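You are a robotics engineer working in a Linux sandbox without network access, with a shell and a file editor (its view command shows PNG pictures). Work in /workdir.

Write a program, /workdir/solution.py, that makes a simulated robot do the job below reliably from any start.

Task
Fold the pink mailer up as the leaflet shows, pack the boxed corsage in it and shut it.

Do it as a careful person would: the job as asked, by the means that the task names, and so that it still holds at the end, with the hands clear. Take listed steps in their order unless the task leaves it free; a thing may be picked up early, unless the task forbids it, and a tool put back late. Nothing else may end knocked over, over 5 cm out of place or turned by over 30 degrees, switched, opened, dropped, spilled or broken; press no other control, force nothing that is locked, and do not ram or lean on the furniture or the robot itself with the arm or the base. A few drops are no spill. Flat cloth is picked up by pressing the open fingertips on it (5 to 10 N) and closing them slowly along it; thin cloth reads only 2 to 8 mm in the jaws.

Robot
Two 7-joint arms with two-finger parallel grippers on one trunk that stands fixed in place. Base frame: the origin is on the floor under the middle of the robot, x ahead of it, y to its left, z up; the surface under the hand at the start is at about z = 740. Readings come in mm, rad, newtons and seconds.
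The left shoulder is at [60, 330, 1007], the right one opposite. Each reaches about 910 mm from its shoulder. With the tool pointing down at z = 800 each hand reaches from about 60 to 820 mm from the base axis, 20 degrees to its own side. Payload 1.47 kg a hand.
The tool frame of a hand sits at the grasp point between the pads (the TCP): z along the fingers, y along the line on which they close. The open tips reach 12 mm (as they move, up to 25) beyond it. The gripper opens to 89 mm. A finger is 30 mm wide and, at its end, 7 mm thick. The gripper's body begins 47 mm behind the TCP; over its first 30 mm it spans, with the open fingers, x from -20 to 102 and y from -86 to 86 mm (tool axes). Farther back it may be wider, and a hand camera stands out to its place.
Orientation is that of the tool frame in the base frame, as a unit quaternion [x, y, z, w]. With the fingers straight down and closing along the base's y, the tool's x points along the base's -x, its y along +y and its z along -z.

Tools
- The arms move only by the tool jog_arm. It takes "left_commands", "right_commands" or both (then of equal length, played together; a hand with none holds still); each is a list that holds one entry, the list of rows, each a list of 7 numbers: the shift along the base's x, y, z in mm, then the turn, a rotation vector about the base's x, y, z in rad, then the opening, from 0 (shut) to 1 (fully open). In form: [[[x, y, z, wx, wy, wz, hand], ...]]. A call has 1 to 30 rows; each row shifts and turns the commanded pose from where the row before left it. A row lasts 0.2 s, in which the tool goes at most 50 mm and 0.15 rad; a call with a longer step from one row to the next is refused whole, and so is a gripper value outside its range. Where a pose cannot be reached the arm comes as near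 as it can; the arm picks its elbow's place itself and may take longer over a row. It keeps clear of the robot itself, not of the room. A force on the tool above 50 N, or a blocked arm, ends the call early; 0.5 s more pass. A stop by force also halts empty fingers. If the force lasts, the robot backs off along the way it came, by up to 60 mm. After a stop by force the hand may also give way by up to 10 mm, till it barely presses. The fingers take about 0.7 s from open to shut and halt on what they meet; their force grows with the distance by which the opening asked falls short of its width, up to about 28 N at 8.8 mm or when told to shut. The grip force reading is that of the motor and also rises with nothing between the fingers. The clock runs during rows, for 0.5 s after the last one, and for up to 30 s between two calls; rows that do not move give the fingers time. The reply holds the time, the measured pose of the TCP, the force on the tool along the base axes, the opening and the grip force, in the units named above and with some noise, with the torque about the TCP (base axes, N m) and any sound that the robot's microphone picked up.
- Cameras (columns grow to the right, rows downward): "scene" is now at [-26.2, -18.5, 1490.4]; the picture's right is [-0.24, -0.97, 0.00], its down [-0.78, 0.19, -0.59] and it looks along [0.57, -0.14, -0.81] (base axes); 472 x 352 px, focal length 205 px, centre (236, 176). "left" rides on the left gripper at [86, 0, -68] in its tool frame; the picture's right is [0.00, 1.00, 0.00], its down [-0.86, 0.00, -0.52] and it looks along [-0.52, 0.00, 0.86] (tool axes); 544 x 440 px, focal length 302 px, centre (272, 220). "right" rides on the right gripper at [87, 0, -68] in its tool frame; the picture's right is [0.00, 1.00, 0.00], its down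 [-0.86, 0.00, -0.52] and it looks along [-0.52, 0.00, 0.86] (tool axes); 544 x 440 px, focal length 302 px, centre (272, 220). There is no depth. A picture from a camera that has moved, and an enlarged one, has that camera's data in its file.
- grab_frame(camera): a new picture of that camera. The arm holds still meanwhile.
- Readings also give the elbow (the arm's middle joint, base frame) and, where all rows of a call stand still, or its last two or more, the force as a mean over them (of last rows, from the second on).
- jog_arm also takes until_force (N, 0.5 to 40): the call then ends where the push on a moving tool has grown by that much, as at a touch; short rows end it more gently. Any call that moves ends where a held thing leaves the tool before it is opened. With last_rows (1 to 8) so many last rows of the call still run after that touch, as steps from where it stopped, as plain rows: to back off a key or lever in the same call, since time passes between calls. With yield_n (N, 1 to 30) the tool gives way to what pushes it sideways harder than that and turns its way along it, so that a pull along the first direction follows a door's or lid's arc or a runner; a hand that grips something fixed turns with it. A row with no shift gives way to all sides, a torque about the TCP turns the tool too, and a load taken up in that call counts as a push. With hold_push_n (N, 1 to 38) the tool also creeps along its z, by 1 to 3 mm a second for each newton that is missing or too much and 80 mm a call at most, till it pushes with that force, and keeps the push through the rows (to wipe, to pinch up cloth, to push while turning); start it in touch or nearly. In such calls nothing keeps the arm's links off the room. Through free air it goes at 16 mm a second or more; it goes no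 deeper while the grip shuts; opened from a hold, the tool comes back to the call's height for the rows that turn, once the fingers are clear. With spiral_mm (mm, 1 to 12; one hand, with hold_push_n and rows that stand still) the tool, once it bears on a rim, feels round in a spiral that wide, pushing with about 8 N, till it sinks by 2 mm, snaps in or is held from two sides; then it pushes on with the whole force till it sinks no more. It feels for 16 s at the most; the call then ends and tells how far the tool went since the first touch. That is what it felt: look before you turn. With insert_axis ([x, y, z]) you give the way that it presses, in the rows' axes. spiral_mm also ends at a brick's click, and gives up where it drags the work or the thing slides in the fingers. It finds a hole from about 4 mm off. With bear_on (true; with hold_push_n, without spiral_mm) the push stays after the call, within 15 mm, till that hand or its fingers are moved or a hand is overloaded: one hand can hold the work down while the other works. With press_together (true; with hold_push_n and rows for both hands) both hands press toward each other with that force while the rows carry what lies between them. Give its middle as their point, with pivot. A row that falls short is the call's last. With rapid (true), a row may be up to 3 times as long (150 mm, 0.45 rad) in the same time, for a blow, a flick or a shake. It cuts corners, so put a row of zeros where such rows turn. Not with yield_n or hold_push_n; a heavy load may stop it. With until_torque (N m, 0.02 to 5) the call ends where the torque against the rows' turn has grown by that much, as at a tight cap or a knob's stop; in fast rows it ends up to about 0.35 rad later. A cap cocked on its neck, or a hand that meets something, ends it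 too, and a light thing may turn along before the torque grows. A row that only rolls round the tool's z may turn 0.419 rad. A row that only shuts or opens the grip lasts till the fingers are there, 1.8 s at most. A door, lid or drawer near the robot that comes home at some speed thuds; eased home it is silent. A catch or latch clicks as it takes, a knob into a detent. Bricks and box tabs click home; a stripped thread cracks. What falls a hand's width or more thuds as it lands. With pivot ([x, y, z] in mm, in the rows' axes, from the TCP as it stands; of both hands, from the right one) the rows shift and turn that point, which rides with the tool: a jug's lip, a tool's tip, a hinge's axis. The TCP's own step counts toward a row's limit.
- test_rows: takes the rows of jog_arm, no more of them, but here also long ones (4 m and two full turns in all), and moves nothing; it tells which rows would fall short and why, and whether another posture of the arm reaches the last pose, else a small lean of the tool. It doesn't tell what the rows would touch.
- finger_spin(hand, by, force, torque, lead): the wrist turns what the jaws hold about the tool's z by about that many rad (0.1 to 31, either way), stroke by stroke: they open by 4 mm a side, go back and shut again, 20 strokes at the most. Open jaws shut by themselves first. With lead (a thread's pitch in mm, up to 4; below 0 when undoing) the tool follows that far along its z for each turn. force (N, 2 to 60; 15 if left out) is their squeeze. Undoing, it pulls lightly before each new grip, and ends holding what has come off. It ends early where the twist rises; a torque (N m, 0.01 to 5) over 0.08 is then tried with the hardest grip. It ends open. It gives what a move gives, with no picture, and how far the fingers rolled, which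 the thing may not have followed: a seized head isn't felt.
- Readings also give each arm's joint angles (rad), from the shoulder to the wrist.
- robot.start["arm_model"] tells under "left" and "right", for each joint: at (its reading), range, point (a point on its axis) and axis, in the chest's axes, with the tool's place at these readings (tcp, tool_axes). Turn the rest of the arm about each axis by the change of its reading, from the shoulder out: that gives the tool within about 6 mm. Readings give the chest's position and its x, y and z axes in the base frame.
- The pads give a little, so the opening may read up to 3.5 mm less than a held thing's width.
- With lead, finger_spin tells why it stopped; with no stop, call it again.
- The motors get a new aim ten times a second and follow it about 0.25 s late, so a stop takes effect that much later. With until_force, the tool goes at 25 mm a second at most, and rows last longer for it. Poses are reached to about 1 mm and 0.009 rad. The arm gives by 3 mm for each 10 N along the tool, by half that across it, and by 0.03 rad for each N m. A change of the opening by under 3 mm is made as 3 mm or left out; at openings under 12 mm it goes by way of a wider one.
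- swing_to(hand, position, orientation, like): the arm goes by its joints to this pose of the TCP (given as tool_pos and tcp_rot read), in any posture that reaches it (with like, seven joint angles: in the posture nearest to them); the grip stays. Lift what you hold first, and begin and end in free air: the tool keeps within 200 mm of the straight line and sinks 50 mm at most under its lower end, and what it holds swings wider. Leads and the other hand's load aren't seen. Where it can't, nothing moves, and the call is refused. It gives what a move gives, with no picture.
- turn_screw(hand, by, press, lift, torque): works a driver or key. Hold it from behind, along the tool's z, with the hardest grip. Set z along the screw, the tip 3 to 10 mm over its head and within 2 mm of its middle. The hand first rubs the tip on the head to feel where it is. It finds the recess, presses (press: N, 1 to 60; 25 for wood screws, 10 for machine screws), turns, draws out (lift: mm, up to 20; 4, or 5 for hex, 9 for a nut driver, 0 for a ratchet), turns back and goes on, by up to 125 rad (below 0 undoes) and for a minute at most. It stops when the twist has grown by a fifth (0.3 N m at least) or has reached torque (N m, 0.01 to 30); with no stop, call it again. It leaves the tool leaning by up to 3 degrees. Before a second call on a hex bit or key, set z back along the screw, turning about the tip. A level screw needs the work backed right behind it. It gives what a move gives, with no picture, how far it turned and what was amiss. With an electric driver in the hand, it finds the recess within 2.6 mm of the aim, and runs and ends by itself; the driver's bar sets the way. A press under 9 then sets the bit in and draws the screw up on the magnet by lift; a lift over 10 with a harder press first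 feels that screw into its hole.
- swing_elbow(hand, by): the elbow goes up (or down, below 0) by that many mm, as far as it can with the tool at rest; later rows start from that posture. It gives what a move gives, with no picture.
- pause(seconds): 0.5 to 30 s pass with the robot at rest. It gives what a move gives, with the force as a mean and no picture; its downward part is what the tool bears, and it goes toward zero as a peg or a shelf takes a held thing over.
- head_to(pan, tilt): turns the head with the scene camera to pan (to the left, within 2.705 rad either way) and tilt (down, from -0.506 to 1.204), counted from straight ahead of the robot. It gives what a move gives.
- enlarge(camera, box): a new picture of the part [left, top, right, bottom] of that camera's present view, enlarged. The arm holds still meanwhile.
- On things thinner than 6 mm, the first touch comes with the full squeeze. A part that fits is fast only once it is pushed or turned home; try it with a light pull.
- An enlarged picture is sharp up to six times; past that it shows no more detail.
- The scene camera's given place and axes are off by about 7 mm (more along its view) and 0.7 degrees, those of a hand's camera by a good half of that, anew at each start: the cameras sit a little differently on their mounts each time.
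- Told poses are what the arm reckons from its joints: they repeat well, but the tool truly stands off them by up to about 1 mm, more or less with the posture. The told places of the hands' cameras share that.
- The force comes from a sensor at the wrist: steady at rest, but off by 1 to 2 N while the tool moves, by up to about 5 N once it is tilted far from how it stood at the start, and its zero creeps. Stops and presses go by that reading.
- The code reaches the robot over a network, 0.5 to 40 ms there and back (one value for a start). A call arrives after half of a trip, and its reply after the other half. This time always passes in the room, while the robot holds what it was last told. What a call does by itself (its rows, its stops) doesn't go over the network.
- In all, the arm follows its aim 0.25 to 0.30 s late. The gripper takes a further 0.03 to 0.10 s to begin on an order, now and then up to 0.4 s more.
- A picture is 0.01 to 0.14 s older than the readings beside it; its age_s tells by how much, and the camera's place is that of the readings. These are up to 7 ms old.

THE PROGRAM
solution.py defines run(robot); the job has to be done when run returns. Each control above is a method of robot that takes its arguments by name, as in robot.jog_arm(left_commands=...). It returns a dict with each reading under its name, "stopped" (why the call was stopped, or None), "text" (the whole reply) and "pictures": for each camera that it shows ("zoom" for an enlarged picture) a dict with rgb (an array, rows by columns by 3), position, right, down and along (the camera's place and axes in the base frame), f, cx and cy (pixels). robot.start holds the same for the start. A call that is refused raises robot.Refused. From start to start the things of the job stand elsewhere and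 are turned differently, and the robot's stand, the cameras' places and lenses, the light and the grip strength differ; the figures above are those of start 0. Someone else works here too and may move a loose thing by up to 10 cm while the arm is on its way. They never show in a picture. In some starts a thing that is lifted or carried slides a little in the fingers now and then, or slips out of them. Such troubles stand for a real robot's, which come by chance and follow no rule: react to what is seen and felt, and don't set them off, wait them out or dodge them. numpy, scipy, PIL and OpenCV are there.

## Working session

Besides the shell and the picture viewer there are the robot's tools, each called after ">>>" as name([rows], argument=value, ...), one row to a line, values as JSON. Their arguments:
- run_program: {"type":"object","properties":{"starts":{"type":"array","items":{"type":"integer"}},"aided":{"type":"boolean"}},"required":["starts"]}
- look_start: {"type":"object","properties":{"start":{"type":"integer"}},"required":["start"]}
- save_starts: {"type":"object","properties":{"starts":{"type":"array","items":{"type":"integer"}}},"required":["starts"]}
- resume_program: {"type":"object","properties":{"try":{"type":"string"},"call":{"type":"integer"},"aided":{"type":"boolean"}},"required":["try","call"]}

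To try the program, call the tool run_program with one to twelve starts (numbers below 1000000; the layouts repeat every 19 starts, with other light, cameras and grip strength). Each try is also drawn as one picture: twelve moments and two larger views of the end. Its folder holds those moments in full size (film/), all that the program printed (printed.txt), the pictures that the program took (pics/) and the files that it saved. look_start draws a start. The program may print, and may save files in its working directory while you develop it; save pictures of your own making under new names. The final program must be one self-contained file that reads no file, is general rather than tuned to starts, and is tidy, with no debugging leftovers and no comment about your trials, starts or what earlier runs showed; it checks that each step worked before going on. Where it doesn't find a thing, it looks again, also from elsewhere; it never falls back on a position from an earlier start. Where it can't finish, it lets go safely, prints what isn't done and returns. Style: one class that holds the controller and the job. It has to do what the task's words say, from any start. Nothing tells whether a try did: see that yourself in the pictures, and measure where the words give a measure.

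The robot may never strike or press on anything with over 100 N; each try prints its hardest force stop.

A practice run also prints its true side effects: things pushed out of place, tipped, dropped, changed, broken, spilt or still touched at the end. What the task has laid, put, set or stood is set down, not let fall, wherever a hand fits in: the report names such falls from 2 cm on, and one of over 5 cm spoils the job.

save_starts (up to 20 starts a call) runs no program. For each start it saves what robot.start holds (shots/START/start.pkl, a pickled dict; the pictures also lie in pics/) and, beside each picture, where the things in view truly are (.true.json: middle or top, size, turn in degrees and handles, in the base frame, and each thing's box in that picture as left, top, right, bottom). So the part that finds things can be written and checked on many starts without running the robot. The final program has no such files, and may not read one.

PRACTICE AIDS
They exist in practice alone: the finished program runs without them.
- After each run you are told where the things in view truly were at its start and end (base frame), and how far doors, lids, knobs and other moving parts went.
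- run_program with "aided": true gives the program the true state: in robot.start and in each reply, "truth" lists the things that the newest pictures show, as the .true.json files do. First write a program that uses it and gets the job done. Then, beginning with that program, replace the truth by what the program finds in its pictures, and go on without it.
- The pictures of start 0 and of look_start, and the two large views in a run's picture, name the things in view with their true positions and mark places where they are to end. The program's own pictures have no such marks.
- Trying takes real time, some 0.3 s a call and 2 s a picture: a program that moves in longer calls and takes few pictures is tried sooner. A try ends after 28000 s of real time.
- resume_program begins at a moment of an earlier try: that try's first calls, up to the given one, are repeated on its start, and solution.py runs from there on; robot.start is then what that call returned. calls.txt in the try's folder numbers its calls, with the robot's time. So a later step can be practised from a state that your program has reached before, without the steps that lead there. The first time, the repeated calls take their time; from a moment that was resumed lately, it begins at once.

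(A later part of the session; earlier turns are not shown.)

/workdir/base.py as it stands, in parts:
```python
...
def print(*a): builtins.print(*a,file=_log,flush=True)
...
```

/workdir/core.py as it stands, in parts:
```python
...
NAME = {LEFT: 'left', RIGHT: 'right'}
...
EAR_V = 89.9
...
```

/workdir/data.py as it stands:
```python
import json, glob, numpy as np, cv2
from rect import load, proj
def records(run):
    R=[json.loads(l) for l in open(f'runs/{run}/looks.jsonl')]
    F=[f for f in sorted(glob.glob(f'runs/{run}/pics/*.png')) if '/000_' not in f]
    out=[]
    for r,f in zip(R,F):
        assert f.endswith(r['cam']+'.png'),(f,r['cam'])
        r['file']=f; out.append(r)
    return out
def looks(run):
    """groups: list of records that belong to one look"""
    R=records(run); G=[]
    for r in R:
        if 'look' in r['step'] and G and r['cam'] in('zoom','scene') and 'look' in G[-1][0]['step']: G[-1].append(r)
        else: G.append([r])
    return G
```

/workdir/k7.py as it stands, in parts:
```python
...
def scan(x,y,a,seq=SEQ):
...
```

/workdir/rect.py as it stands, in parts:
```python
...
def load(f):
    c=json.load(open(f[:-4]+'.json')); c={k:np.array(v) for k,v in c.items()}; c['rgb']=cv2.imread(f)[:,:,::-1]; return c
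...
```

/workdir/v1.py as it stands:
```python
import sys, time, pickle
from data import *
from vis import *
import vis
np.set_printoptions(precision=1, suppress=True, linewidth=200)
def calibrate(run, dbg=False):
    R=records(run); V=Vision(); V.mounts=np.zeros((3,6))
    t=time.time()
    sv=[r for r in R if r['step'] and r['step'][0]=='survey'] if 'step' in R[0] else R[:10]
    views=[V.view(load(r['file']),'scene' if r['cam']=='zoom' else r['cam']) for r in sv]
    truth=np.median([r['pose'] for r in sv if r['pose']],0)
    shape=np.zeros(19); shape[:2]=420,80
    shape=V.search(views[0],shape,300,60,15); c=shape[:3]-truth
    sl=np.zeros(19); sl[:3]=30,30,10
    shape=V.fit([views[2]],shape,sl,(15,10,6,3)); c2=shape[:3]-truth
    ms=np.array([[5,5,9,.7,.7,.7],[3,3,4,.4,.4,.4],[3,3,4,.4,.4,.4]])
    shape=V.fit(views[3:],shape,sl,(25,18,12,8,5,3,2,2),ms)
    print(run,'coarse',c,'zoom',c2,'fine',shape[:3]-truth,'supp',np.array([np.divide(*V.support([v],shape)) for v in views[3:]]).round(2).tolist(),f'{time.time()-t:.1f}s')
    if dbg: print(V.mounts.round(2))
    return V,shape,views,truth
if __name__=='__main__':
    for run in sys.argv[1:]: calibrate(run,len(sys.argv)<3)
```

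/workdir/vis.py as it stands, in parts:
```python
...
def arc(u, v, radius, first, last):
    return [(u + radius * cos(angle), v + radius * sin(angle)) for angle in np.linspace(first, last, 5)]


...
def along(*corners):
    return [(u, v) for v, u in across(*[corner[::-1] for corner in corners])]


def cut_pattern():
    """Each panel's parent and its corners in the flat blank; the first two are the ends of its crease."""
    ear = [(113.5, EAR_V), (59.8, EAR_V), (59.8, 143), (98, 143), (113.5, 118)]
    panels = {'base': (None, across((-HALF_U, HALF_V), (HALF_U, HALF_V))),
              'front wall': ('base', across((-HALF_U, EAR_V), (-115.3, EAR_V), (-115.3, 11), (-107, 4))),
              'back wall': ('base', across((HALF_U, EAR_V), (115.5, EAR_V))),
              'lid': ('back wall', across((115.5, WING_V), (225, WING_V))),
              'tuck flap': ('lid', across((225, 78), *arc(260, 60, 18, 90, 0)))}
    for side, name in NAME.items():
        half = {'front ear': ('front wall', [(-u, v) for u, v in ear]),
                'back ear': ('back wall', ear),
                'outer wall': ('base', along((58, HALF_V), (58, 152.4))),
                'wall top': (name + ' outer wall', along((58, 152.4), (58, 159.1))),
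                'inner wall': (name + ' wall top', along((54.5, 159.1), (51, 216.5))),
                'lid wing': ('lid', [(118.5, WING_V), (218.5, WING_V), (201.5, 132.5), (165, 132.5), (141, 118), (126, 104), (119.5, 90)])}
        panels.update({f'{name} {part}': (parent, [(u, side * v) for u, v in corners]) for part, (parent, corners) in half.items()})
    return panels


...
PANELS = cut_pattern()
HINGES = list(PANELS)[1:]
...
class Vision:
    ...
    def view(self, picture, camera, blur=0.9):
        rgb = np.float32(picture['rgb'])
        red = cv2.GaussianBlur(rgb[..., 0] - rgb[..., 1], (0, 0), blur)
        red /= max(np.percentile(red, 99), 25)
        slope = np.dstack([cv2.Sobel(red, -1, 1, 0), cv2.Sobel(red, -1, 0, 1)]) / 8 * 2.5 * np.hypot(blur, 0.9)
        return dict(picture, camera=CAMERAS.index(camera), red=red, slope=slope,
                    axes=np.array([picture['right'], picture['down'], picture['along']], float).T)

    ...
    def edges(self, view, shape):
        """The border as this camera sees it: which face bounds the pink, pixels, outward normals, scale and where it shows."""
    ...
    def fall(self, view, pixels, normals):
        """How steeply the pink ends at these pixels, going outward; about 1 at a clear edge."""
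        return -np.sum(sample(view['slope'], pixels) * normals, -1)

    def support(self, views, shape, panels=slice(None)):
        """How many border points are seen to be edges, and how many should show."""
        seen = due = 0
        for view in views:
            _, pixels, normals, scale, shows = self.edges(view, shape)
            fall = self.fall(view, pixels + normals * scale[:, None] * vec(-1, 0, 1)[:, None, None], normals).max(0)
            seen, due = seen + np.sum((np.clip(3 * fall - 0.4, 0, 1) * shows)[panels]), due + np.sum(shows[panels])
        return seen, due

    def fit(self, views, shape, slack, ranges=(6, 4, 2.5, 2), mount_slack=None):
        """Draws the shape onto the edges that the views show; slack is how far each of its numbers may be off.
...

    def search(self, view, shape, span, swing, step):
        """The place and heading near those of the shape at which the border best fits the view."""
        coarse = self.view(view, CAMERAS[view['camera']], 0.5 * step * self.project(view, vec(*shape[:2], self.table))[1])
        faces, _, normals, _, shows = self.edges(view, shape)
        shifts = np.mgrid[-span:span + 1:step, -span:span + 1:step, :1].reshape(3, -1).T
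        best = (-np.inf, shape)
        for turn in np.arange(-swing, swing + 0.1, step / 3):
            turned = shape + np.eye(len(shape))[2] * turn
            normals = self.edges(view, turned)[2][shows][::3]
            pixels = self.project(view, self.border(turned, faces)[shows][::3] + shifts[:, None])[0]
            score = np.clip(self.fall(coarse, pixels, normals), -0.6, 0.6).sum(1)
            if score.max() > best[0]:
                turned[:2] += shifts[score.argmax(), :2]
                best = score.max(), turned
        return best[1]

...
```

View /workdir/pics/z.png

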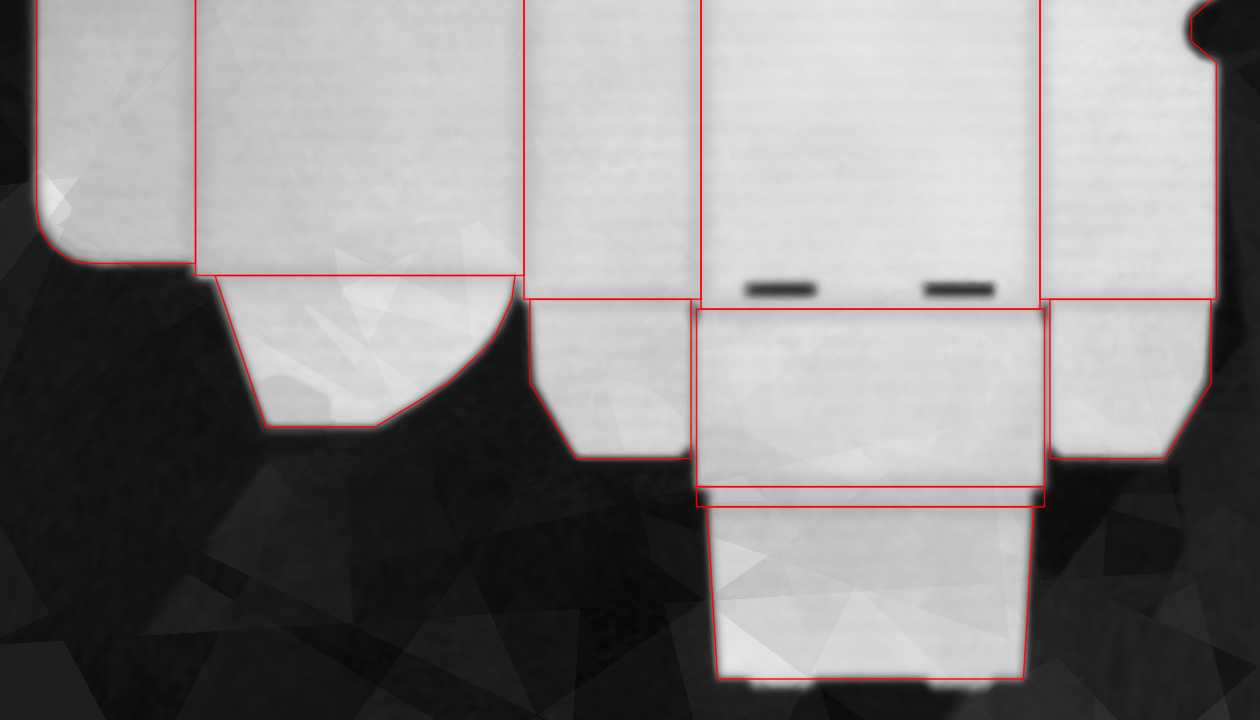

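```bash
cd /workdir && python3 - <<'EOF'
s=open('vis.py').read()
s=s.replace("ear = [(113.5, EAR_V), (59.8, EAR_V), (59.8, 143), (98, 143), (113.5, 118)]","ear = [(113.7, EAR_V), (59.8, EAR_V), (60.8, 143), (97.8, 143), (112.3, 118)]")
s=s.replace("(-115.3, EAR_V), (-115.3, 11), (-107, 4)","(-115.5, EAR_V), (-115.5, 11), (-106, 4.5)")
s=s.replace("*arc(260, 60, 18, 90, 0)","*arc(258, 58, 20, 90, 0)")
s=s.replace("along((58, 152.4), (58, 159.1))","along((54.5, 152.4), (54.5, 159.1))")
s=s.replace('''    def support(self, views, shape, panels=slice(None)):''','''    def support(self, views, shape):''')
s=s.replace("np.sum((np.clip(3 * fall - 0.4, 0, 1) * shows)[panels]), due + np.sum(shows[panels])","np.sum(np.clip(3 * fall - 0.4, 0, 1) * shows), due + np.sum(shows)")
s=s.replace('''    def search(self''','''    def scan(self, views, shape, hinge):
        """The shape with the angle of one crease that best fits the views."""
        least, most, step = (-45, 100, 1.5) if hinge == 'lid' else (0, 112, 1.5 if hinge == 'back wall' else 3)
        trials = np.tile(shape, (int((most - least) / step), 1))
        trials[:, 3 + HINGES.index(hinge)] = least + step * np.arange(len(trials))
        return max(trials, key=lambda trial: self.support(views, trial)[0])

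    def follow(self, views, shape, hinges):
        for hinge in hinges:
            shape = self.scan(views, shape, hinge)
        fold = dict(zip(HINGES, shape[3:]), base=0)
        loose = [name in hinges or (fold[name] or fold[PANELS[name][0]]) and fold[name] != 90 for name in HINGES]
        return self.fit(views, shape, np.concatenate([(5, 5, 2), 4 * np.array(loose, bool)]), (9, 6, 4, 2.5, 2))

    def search(self''')
open('vis.py','w').write(s)
EOF
cat > v3.py <<'EOF'
from v1 import *
import io, contextlib
SH={n:(''.join(w[0] for w in n.split()) if n!='lid' else n) for n in HINGES}
def overlay(V,v,shape):
    im=cv2.resize(np.ascontiguousarray(v['rgb'][:,:,::-1]),None,fx=1.5,fy=1.5)
    _,px,n,sc,shows=V.edges(v,shape); f=V.fall(v,px,n)
    for p,s,x in zip(px,shows,f):
        if s: cv2.circle(im,tuple(np.int32(p*1.5)),1,(0,255,0) if x>.2 else (255,255,0),-1)
    return im
def replay(run,show=(),quiet=False):
    with contextlib.redirect_stdout(io.StringIO()): V,shape,views,truth=calibrate(run)
    ims=[];E=[]
    for i,g in enumerate(looks(run)):
        if len(g)<2: continue
        pose=[r['pose'] for r in g if r['pose']]; A={}
        for r in g: A.update(r['angles'])
        if pose and np.linalg.norm(np.array(pose[-1][:2])-shape[:2])>14 or pose and abs(pose[-1][2]-shape[2])>5: shape[:3]=np.array(pose[-1])+(2,-2,.7)
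        for s in NAME.values():
            if A.get(s+' wall top',0)>70:
                for p in ('outer wall','wall top','inner wall','front ear','back ear'): shape[3+HINGES.index(f'{s} {p}')]=90
                if abs(shape[3]-90)>6: shape[3:5]=90.5,88
        hs=g[0]['hs'] or []
        if 'shut' in g[0]['step'] and A.get('lid',0)>60:
            for p in ('lid','tuck flap','left lid wing','right lid wing'): shape[3+HINGES.index(p)]=90
        t=time.time()
        views=[V.view(load(r['file']),'scene' if r['cam']=='zoom' else r['cam']) for r in g[:2]]
        shape=V.follow(views,shape,hs)
        e=shape[:3]-pose[-1] if pose else np.zeros(3)
        err={SH[k]:(shape[3+HINGES.index(k)],a) for k,a in A.items()}
        sup=[V.support([v],shape) for v in views]
        lid=shape[4]+shape[5]-A.get('lid',np.nan)-A.get('back wall',np.nan)
        E.append([*e,lid])
        bad=' '.join(f'{k}={x:.0f}({a:.0f})' for k,(x,a) in err.items() if abs(x-a)>(5 if k[1:] in('fe','be','lw','wt','iw') else 2.5) and a<80 or abs(x-a)>12)
        if not quiet or bad or np.abs(e[:2]).max()>2.5 or abs(e[2])>1 or abs(lid)>2: print(i,g[0]['step'][0],g[0]['cam'][0],','.join(SH[h] for h in hs),e,f'L{lid:.1f}',' '.join(f'{a:.0f}/{b}' for a,b in sup),bad, '' if quiet else f'{time.time()-t:.1f}s')
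        if i in show: ims+=[cv2.resize(overlay(V,v,shape),(800,620)) for v in views]
    E=np.array(E); print(run,'mean',np.nanmean(E,0),'sd',np.nanstd(E,0))
    if ims: cv2.imwrite('pics/z.png',np.vstack([np.hstack(ims[k:k+2]) for k in range(0,len(ims),2)]))
if __name__=='__main__':
    if sys.argv[1]=='q':
        for r in sys.argv[2:]: replay(r,quiet=True)
    else: replay(sys.argv[1],[int(x) for x in sys.argv[2:]])
EOF
python3 v3.py 081_start24 2>&1 | tail -50
```

```text
10 drag r  [-0.2  0.5 -0.2] Lnan 132/138 307/309  0.1s
11 drag r  [-0.2  0.1 -0.3] Lnan 132/138 308/311  0.1s
12 hold l  [-0.2 -0.6 -0.3] Lnan 176/209 306/311  0.1s
13 front_wall r fw [-0.2 -0.4 -0.4] L0.0 133/142 182/311  0.4s
14 front_wall r fw [ 0.  -0.7 -0.2] L-0.1 90/116 204/311  0.4s
15 front_wall r fw [ 0.1 -0.8 -0.2] L-0.1 91/117 205/311  0.4s
16 front_wall r fw [ 0.2 -0.3 -0.5] L-0.1 87/114 208/310  0.4s
17 front_wall r fw [-0.1 -0.6 -0.4] L0.0 135/145 171/410  0.5s
18 back_wall r bw [ 0.1  0.5 -0.4] L-0.1 115/137 302/407  0.8s
19 back_wall r bw [-0.1  0.2 -0.4] L0.4 100/121 305/425  0.8s
20 back_wall r bw [-0.2  0.4 -0.3] L-1.2 123/125 291/388  0.8s
21 hold l  [-0.2 -0.1 -0. ] L0.2 191/295 285/390  0.2s
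22 back_over r bw [-0.3  0.3 -0.2] L-0.5 98/132 265/389  0.8s
23 back_over r bw [-0.3  0.  -0.4] L-0.6 127/131 292/407  0.7s
24 tow r fw [ 3.8  1.  -1.6] L0.8 126/156 130/401 lfe=-6(-1) 0.5s
25 tow r fw [ 4.2  0.2 -0.8] L0.6 145/202 121/404 fw=101(82) lfe=-6(-1) bw=80(76) lid=5(8) 0.5s
26 hold r  [ 0.2 -0.9 -0.3] Lnan 79/89 279/403 lfe=-6(-1) 0.1s
27 ears l  [ 4.8 -0.6  0.9] Lnan 247/359 158/400 fw=100(82) rbe=4(-1) 0.1s
28 ears l lfe [-1.5 -0.6 -0.8] Lnan 256/355 228/389 fw=102(76) 0.4s
29 ears l lbe [-2.3 -0.4 -0.6] Lnan 282/383 200/399 fw=102(76) 0.5s
30 straddle l  [-6.6  1.6 -1.9] Lnan 156/216 165/404 fw=99(76) 0.1s
31 ears r  [ 0.2  0.4 -0. ] Lnan 127/193 252/402 fw=82(76) 0.1s
32 ears r rfe [ 0.1  0.4 -0. ] Lnan 162/239 281/404  0.5s
33 ears r rbe [-0.1  0.4 -0. ] Lnan 185/264 299/434  0.5s
34 side_wall r riw [-0.   0.3 -0.1] L-0.8 97/146 276/437 rfe=-1(93) 0.4s
35 side_wall r riw [ 0.4 -0.  -0.1] Lnan 96/142 264/436 rfe=0(93) 0.4s
36 side_wall r row [ 0.1  0.6 -0.2] L-0.9 114/169 282/437  0.5s
37 side_wall r  [ 0.3  0.4 -0.3] L-1.3 118/172 286/437  0.2s
38 lid_back l lid [-0.7 -1.  -0.6] L-0.3 211/273 226/344  1.0s
39 lid_back l lid [-0.3 -1.  -0.5] L-0.4 221/292 238/349  1.0s
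40 side_wall l liw [-0.5 -1.3 -0.3] L-0.9 155/190 242/350  0.5s
41 side_wall l liw [-0.4 -0.9  0.1] Lnan 103/127 233/346  0.5s
42 side_wall l low [-0.8 -1.1 -0.1] L-1.1 212/240 266/352  0.5s
43 side_wall l  [-0.7 -1.  -0.1] L-1.4 210/237 266/352  0.1s
44 tuck r lid,tf [ 0.3 -0.6 -0.3] L0.5 64/84 273/332  1.4s
45 tuck r tf [-0.1 -0.1 -0.6] L7.4 29/50 247/331 lid=-18(-26) rlw=-6(1) tf=45(57) 0.5s
46 wing r lid [-1.3  0.1  0.1] L-0.3 224/358 268/332  1.0s
47 wing r rlw [-1.   0.  -0.1] L-0.4 221/348 285/348  0.5s
48 take_wall r  [ 0.8  0.6 -0.2] Lnan 66/167 264/346  0.1s
49 wing l lid [-0.2 -2.1 -0. ] L0.9 285/385 250/346  1.1s
50 wing l llw [-0.4 -2.4 -0. ] L-0.1 252/340 248/342  0.5s
59 steady l  [-0.1 -1.1  0. ] L0.6 345/418 259/341  0.1s
60 shut r lid [ 0.2 -0.4 -0.2] L-0.4 201/225 300/340  1.1s
61 shut r lid [-0.  11.3 -0.2] L-0.8 56/73 128/290  1.0s
081_start24 mean [-0.1  0.  -0.3 -0. ] sd [1.6 1.9 0.4 1.5]
```

```bash
cd /workdir && python3 v3.py 081_start24 24 27 45 > /dev/null; python3 -c "
import cv2; im=cv2.imread('pics/z.png'); cv2.imwrite('pics/z.png',cv2.resize(im,None,fx=.8,fy=.8,interpolation=cv2.INTER_AREA))"
```

```text
(no output)
```

View /workdir/pics/z.png

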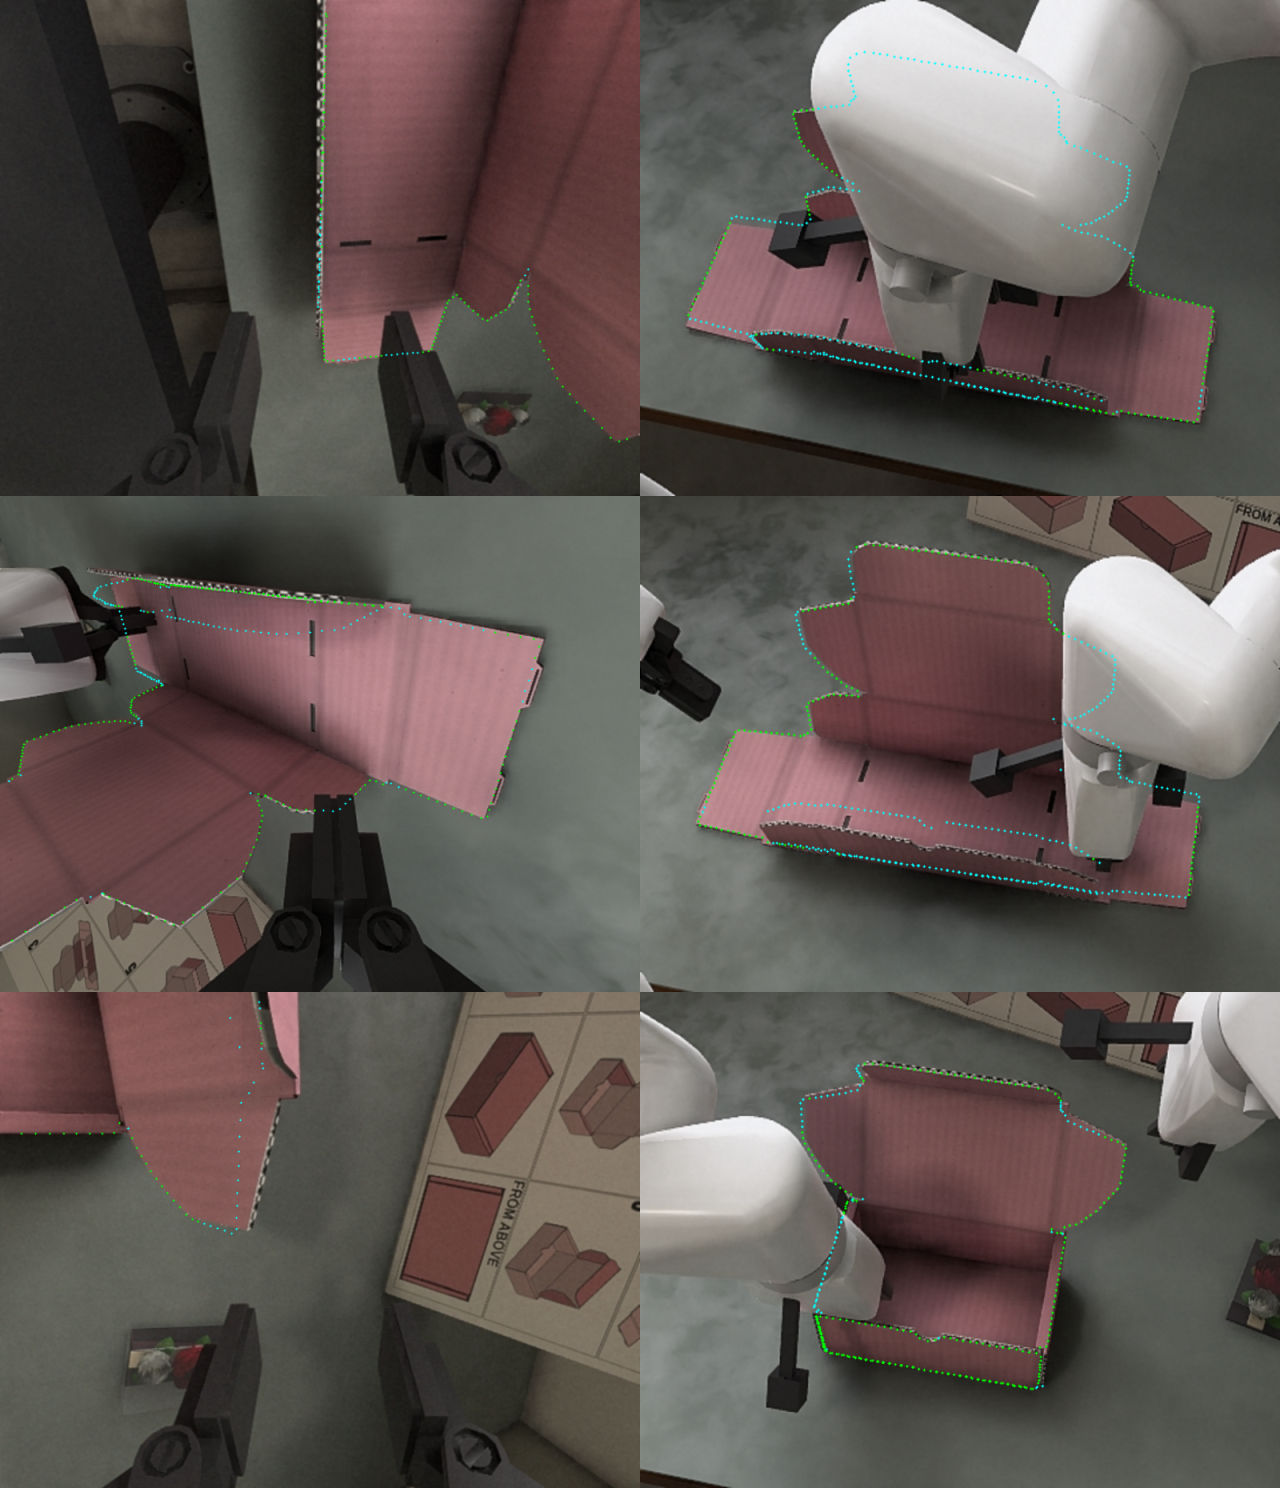

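```bash
cd /workdir && ls && wc -l core.py vis.py dev.py && cat vis.py
```

```text
__pycache__
all_scene.png
base.py
core.py
core_v1.py
core_v2.py
core_v3.py
core_v4.py
data.py
dev.py
e1.py
e2.py
e3.py
e4.py
fitik.py
geo.py
k2.py
k3.py
k4.py
k5.py
k6.py
k7.py
k8.py
k9.py
kin.py
l.sh
l2.sh
mk.sh
mk2.sh
mont.py
o1.txt
o2.txt
pics
poses.pkl
rect.py
room.py
runs
shots
solution.py
start0
t1.py
t2.py
t3.py
t4.py
t5.py
v.sh
v1.py
v2.py
v3.py
vis.py
w.sh
  884 core.py
  212 vis.py
  101 dev.py
 1197 total
import cv2
import numpy as np
from scipy.spatial.transform import Rotation
from core import *


def arc(u, v, radius, first, last):
    return [(u + radius * cos(angle), v + radius * sin(angle)) for angle in np.linspace(first, last, 5)]


def across(*corners):
    """The corners of a panel that is symmetric about the mailer's middle line, from those of its left half."""
    return [(corners[0][0], -corners[0][1]), *corners, *[(u, -v) for u, v in corners[:0:-1]]]


def along(*corners):
    return [(u, v) for v, u in across(*[corner[::-1] for corner in corners])]


def cut_pattern():
    """Each panel's parent and its corners in the flat blank; the first two are the ends of its crease."""
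    ear = [(113.7, EAR_V), (59.8, EAR_V), (60.8, 143), (97.8, 143), (112.3, 118)]
    panels = {'base': (None, across((-HALF_U, HALF_V), (HALF_U, HALF_V))),
              'front wall': ('base', across((-HALF_U, EAR_V), (-115.5, EAR_V), (-115.5, 11), (-106, 4.5))),
              'back wall': ('base', across((HALF_U, EAR_V), (115.5, EAR_V))),
              'lid': ('back wall', across((115.5, WING_V), (225, WING_V))),
              'tuck flap': ('lid', across((225, 78), *arc(258, 58, 20, 90, 0)))}
    for side, name in NAME.items():
        half = {'front ear': ('front wall', [(-u, v) for u, v in ear]),
                'back ear': ('back wall', ear),
                'outer wall': ('base', along((58, HALF_V), (58, 152.4))),
                'wall top': (name + ' outer wall', along((54.5, 152.4), (54.5, 159.1))),
                'inner wall': (name + ' wall top', along((54.5, 159.1), (51, 216.5))),
                'lid wing': ('lid', [(118.5, WING_V), (218.5, WING_V), (201.5, 132.5), (165, 132.5), (141, 118), (126, 104), (119.5, 90)])}
        panels.update({f'{name} {part}': (parent, [(u, side * v) for u, v in corners]) for part, (parent, corners) in half.items()})
    return panels


def outline_points(panels, spacing=5.0):
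    """Points along every panel's border: panel number, place, outward direction, and whether the card is cut there;
    also a map of the blank with the panels' numbers, two cells to the millimetre."""
    numbers, found = np.full((1200, 1200), 255, np.uint8), []
    for number, (_, corners) in enumerate(panels.values()):
        corners = np.array(corners)
        cv2.fillPoly(numbers, [np.int32(corners[:, ::-1] * 2 + 600)], number)
        turn = np.sign(cv2.contourArea(np.float32(corners), True))
        for start, end in zip(corners, np.roll(corners, -1, 0)):
            length = np.linalg.norm(end - start)
            count, (du, dv) = max(1, int(length / spacing)), (end - start) / length
            found += [(number, *start + (end - start) * (k + 0.5) / count, turn * dv, -turn * du) for k in range(count)]
    found = np.array(found)
    beyond = np.int32((found[:, 1:3] + 1.2 * found[:, 3:5]) * 2 + 600)
    flat = np.zeros((len(found), 1))
    return found[:, 0].astype(int), np.hstack([found[:, 1:3], flat]), np.hstack([found[:, 3:5], flat]), numbers[*beyond.T] == 255, numbers


PANELS = cut_pattern()
HINGES = list(PANELS)[1:]
PANEL_OF, BORDER, OUTWARD, IS_CUT, PANEL_MAP = outline_points(PANELS)
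CAMERAS = ['scene', 'left', 'right']


def sample(image, pixels):
    spots = np.float32(pixels - 0.5).reshape(-1, pixels.shape[-2], 2)
    return cv2.remap(image, spots, None, cv2.INTER_LINEAR).reshape(pixels.shape[:-1] + image.shape[2:])


class Vision:
    table = 740.0

    def view(self, picture, camera, blur=0.9):
        rgb = np.float32(picture['rgb'])
        red = cv2.GaussianBlur(rgb[..., 0] - rgb[..., 1], (0, 0), blur)
        red /= max(np.percentile(red, 99), 25)
        slope = np.dstack([cv2.Sobel(red, -1, 1, 0), cv2.Sobel(red, -1, 0, 1)]) / 8 * 2.5 * np.hypot(blur, 0.9)
        return dict(picture, camera=CAMERAS.index(camera), red=red, slope=slope,
                    axes=np.array([picture['right'], picture['down'], picture['along']], float).T)

    def camera(self, view, mounts=None):
        mount = (self.mounts if mounts is None else mounts)[view['camera']]
        return view['position'] + view['axes'] @ mount[:3], view['axes'] @ Rotation.from_rotvec(mount[3:], degrees=True).as_matrix()

    def project(self, view, points, mounts=None):
        """Pixels of points of the base frame, and the pixels to a millimetre there."""
        eye, axes = self.camera(view, mounts)
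        seen = (points - eye) @ axes
        scale = view['f'] / np.maximum(seen[..., 2], 20)
        return seen[..., :2] * scale[..., None] + (view['cx'], view['cy']), scale

    def rays(self, view, pixels):
        flat = (pixels - (view['cx'], view['cy'])) / view['f']
        return np.concatenate([flat, np.ones_like(flat[..., :1])], -1) @ self.camera(view)[1].T

    def frames(self, shape):
        """Turn and shift that take each panel from the flat blank to its place; shape is x, y, heading and the creases' angles."""
        frames = {'base': (rot('z', shape[2]), vec(*shape[:2], self.table + CARD / 2))}
        for name, angle in zip(HINGES, shape[3:]):
            (turn, shift), crease = frames[PANELS[name][0]], np.argmax(PANEL_OF == len(frames))
            bent = turn @ cv2.Rodrigues(np.radians(angle) * vec(OUTWARD[crease, 1] * -1, OUTWARD[crease, 0], 0))[0]
            frames[name] = bent, shift + (turn - bent) @ BORDER[crease]
        return map(np.array, zip(*frames.values()))

    def border(self, shape, faces):
        turns, shifts = self.frames(shape)
        return np.einsum('nij,nj->ni', turns[PANEL_OF], BORDER + np.outer(faces, (0, 0, CARD / 2))) + shifts[PANEL_OF]

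    def edges(self, view, shape):
        """The border as this camera sees it: which face bounds the pink, pixels, outward normals, scale and where it shows."""
        (turns, shifts), eye = self.frames(shape), self.camera(view)[0]
        eyes = np.einsum('pji,pj->pi', turns, eye - shifts)
        toward = eyes[PANEL_OF] - BORDER
        toward /= np.linalg.norm(toward, axis=1, keepdims=True)
        faces = np.sign(toward[:, 2]) * IS_CUT
        points, outward = self.border(shape, faces), np.einsum('nij,nj->ni', turns[PANEL_OF], OUTWARD)
        pixels, scale = self.project(view, points)
        tangent = self.project(view, points + np.cross(turns[PANEL_OF, :, 2], outward))[0] - pixels
        normals = tangent[:, ::-1] * (1, -1) / np.linalg.norm(tangent, axis=1, keepdims=True)
        normals *= np.sign(np.sum(normals * (self.project(view, points + outward)[0] - pixels), 1))[:, None]
        pixels = pixels + normals * (scale * CARD / 2 * ~IS_CUT)[:, None]

        def nearest(gap):
            rays = np.einsum('pji,nj->pni', turns, self.rays(view, pixels + normals * (gap * scale)[:, None]))
            depth = -eyes[:, None, 2] / np.where(rays[..., 2] == 0, 1e-9, rays[..., 2])
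            cells = np.int32(np.clip((eyes[:, None, :2] + rays[..., :2] * depth[..., None]) * 2 + 600, 0, 1199))
            hit = (PANEL_MAP[cells[..., 0], cells[..., 1]] == np.arange(len(turns))[:, None]) & (depth > 0)
            return np.where(hit, depth, np.inf).min(0)

        depth, beyond = view['f'] / scale, nearest(3.5)
        flutes = IS_CUT & (np.sum(toward * OUTWARD, 1) > 0.35) & (beyond > depth)
        shows = (nearest(-2) > depth - 8) & (np.isinf(beyond) | flutes) & (np.abs(toward[:, 2]) > 0.04)
        shows &= np.all((pixels > 6) & (pixels < np.array(view['red'].shape[::-1]) - 6), 1) & (depth > 30)
        return faces, pixels, normals, scale, shows

    def fall(self, view, pixels, normals):
        """How steeply the pink ends at these pixels, going outward; about 1 at a clear edge."""
        return -np.sum(sample(view['slope'], pixels) * normals, -1)

    def support(self, views, shape):
        """How many border points are seen to be edges, and how many should show."""
        seen = due = 0
        for view in views:
            _, pixels, normals, scale, shows = self.edges(view, shape)
            fall = self.fall(view, pixels + normals * scale[:, None] * vec(-1, 0, 1)[:, None, None], normals).max(0)
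            seen, due = seen + np.sum(np.clip(3 * fall - 0.4, 0, 1) * shows), due + np.sum(shows)
        return seen, due

    def fit(self, views, shape, slack, ranges=(6, 4, 2.5, 2), mount_slack=None):
        """Draws the shape onto the edges that the views show; slack is how far each of its numbers may be off.
        With mount_slack, the cameras' mounts are fitted too."""
        count = len(shape)
        state = prior = np.concatenate([shape, self.mounts.ravel()])
        slack = np.concatenate([slack, np.zeros(self.mounts.size) if mount_slack is None else mount_slack.ravel()])
        free = np.flatnonzero(slack)
        for span in ranges:
            rows, misses, weights = [], [], []
            for view in views:
                faces, pixels, normals, scale, shows = self.edges(view, state[:count])
                offsets = np.linspace(-span, span, 33)[:, None] * np.maximum(scale, 0.8) / scale
                fall = self.fall(view, pixels + normals * (offsets * scale)[..., None], normals)
                best = np.argmax(fall * np.hanning(49)[8:-8, None], 0)
                near = (np.abs(offsets - np.choose(0, [offsets[best, np.arange(len(best))]])) * scale < 1.6) * np.maximum(fall - 0.6 * fall[best, np.arange(len(best))], 0)
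                shows &= (near.sum(0) > 0) & (fall.max(0) > 0.17)

                def places(numbers):
                    return np.sum(self.project(view, self.border(numbers[:count], faces), numbers[count:].reshape(-1, 6))[0] * normals, 1) / scale

                here = places(state)
                rows.append(np.array([(places(state + 0.1 * np.eye(len(state))[k]) - here) * 10 for k in free]).T[shows])
                misses.append((offsets * near).sum(0)[shows] / near.sum(0)[shows])
                weights.append((np.clip(2.5 * fall.max(0), 0, 1) ** 2 / (0.6 + view['f'] / scale / 400) ** 2)[shows])
                if DEBUG is not None: DEBUG[id(view)] = (shows, misses[-1], pixels, normals, scale)
            rows, misses, weights = np.vstack(rows), np.concatenate(misses), np.concatenate(weights)
            stiff, step = slack[free] ** -2.0, np.zeros(len(free))
            for width in span * vec(1, 0.6, 0.4, 0.3):
                pull = rows.T * weights / (1 + ((misses - rows @ step) / width) ** 2) ** 2
                step = np.linalg.solve(pull @ rows + np.diag(stiff), pull @ misses + stiff * (prior - state)[free])
            state = state.copy()
            state[free] += step
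            self.mounts = state[count:].reshape(-1, 6)
        return state[:count]

    def scan(self, views, shape, hinge):
        """The shape with the angle of one crease that best fits the views."""
        least, most, step = (-45, 100, 1.5) if hinge == 'lid' else (0, 112, 1.5 if hinge == 'back wall' else 3)
        trials = np.tile(shape, (int((most - least) / step), 1))
        trials[:, 3 + HINGES.index(hinge)] = least + step * np.arange(len(trials))
        return max(trials, key=lambda trial: self.support(views, trial)[0])

    def follow(self, views, shape, hinges):
        for hinge in hinges:
            shape = self.scan(views, shape, hinge)
        fold = dict(zip(HINGES, shape[3:]), base=0)
        loose = [name in hinges or (fold[name] or fold[PANELS[name][0]]) and fold[name] != 90 for name in HINGES]
        return self.fit(views, shape, np.concatenate([(5, 5, 2), 4 * np.array(loose, bool)]), (9, 6, 4, 2.5, 2))

    def search(self, view, shape, span, swing, step):
        """The place and heading near those of the shape at which the border best fits the view."""
        coarse = self.view(view, CAMERAS[view['camera']], 0.5 * step * self.project(view, vec(*shape[:2], self.table))[1])
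        faces, _, normals, _, shows = self.edges(view, shape)
        shifts = np.mgrid[-span:span + 1:step, -span:span + 1:step, :1].reshape(3, -1).T
        best = (-np.inf, shape)
        for turn in np.arange(-swing, swing + 0.1, step / 3):
            turned = shape + np.eye(len(shape))[2] * turn
            normals = self.edges(view, turned)[2][shows][::3]
            pixels = self.project(view, self.border(turned, faces)[shows][::3] + shifts[:, None])[0]
            score = np.clip(self.fall(coarse, pixels, normals), -0.6, 0.6).sum(1)
            if score.max() > best[0]:
                turned[:2] += shifts[score.argmax(), :2]
                best = score.max(), turned
        return best[1]

DEBUG = None
```

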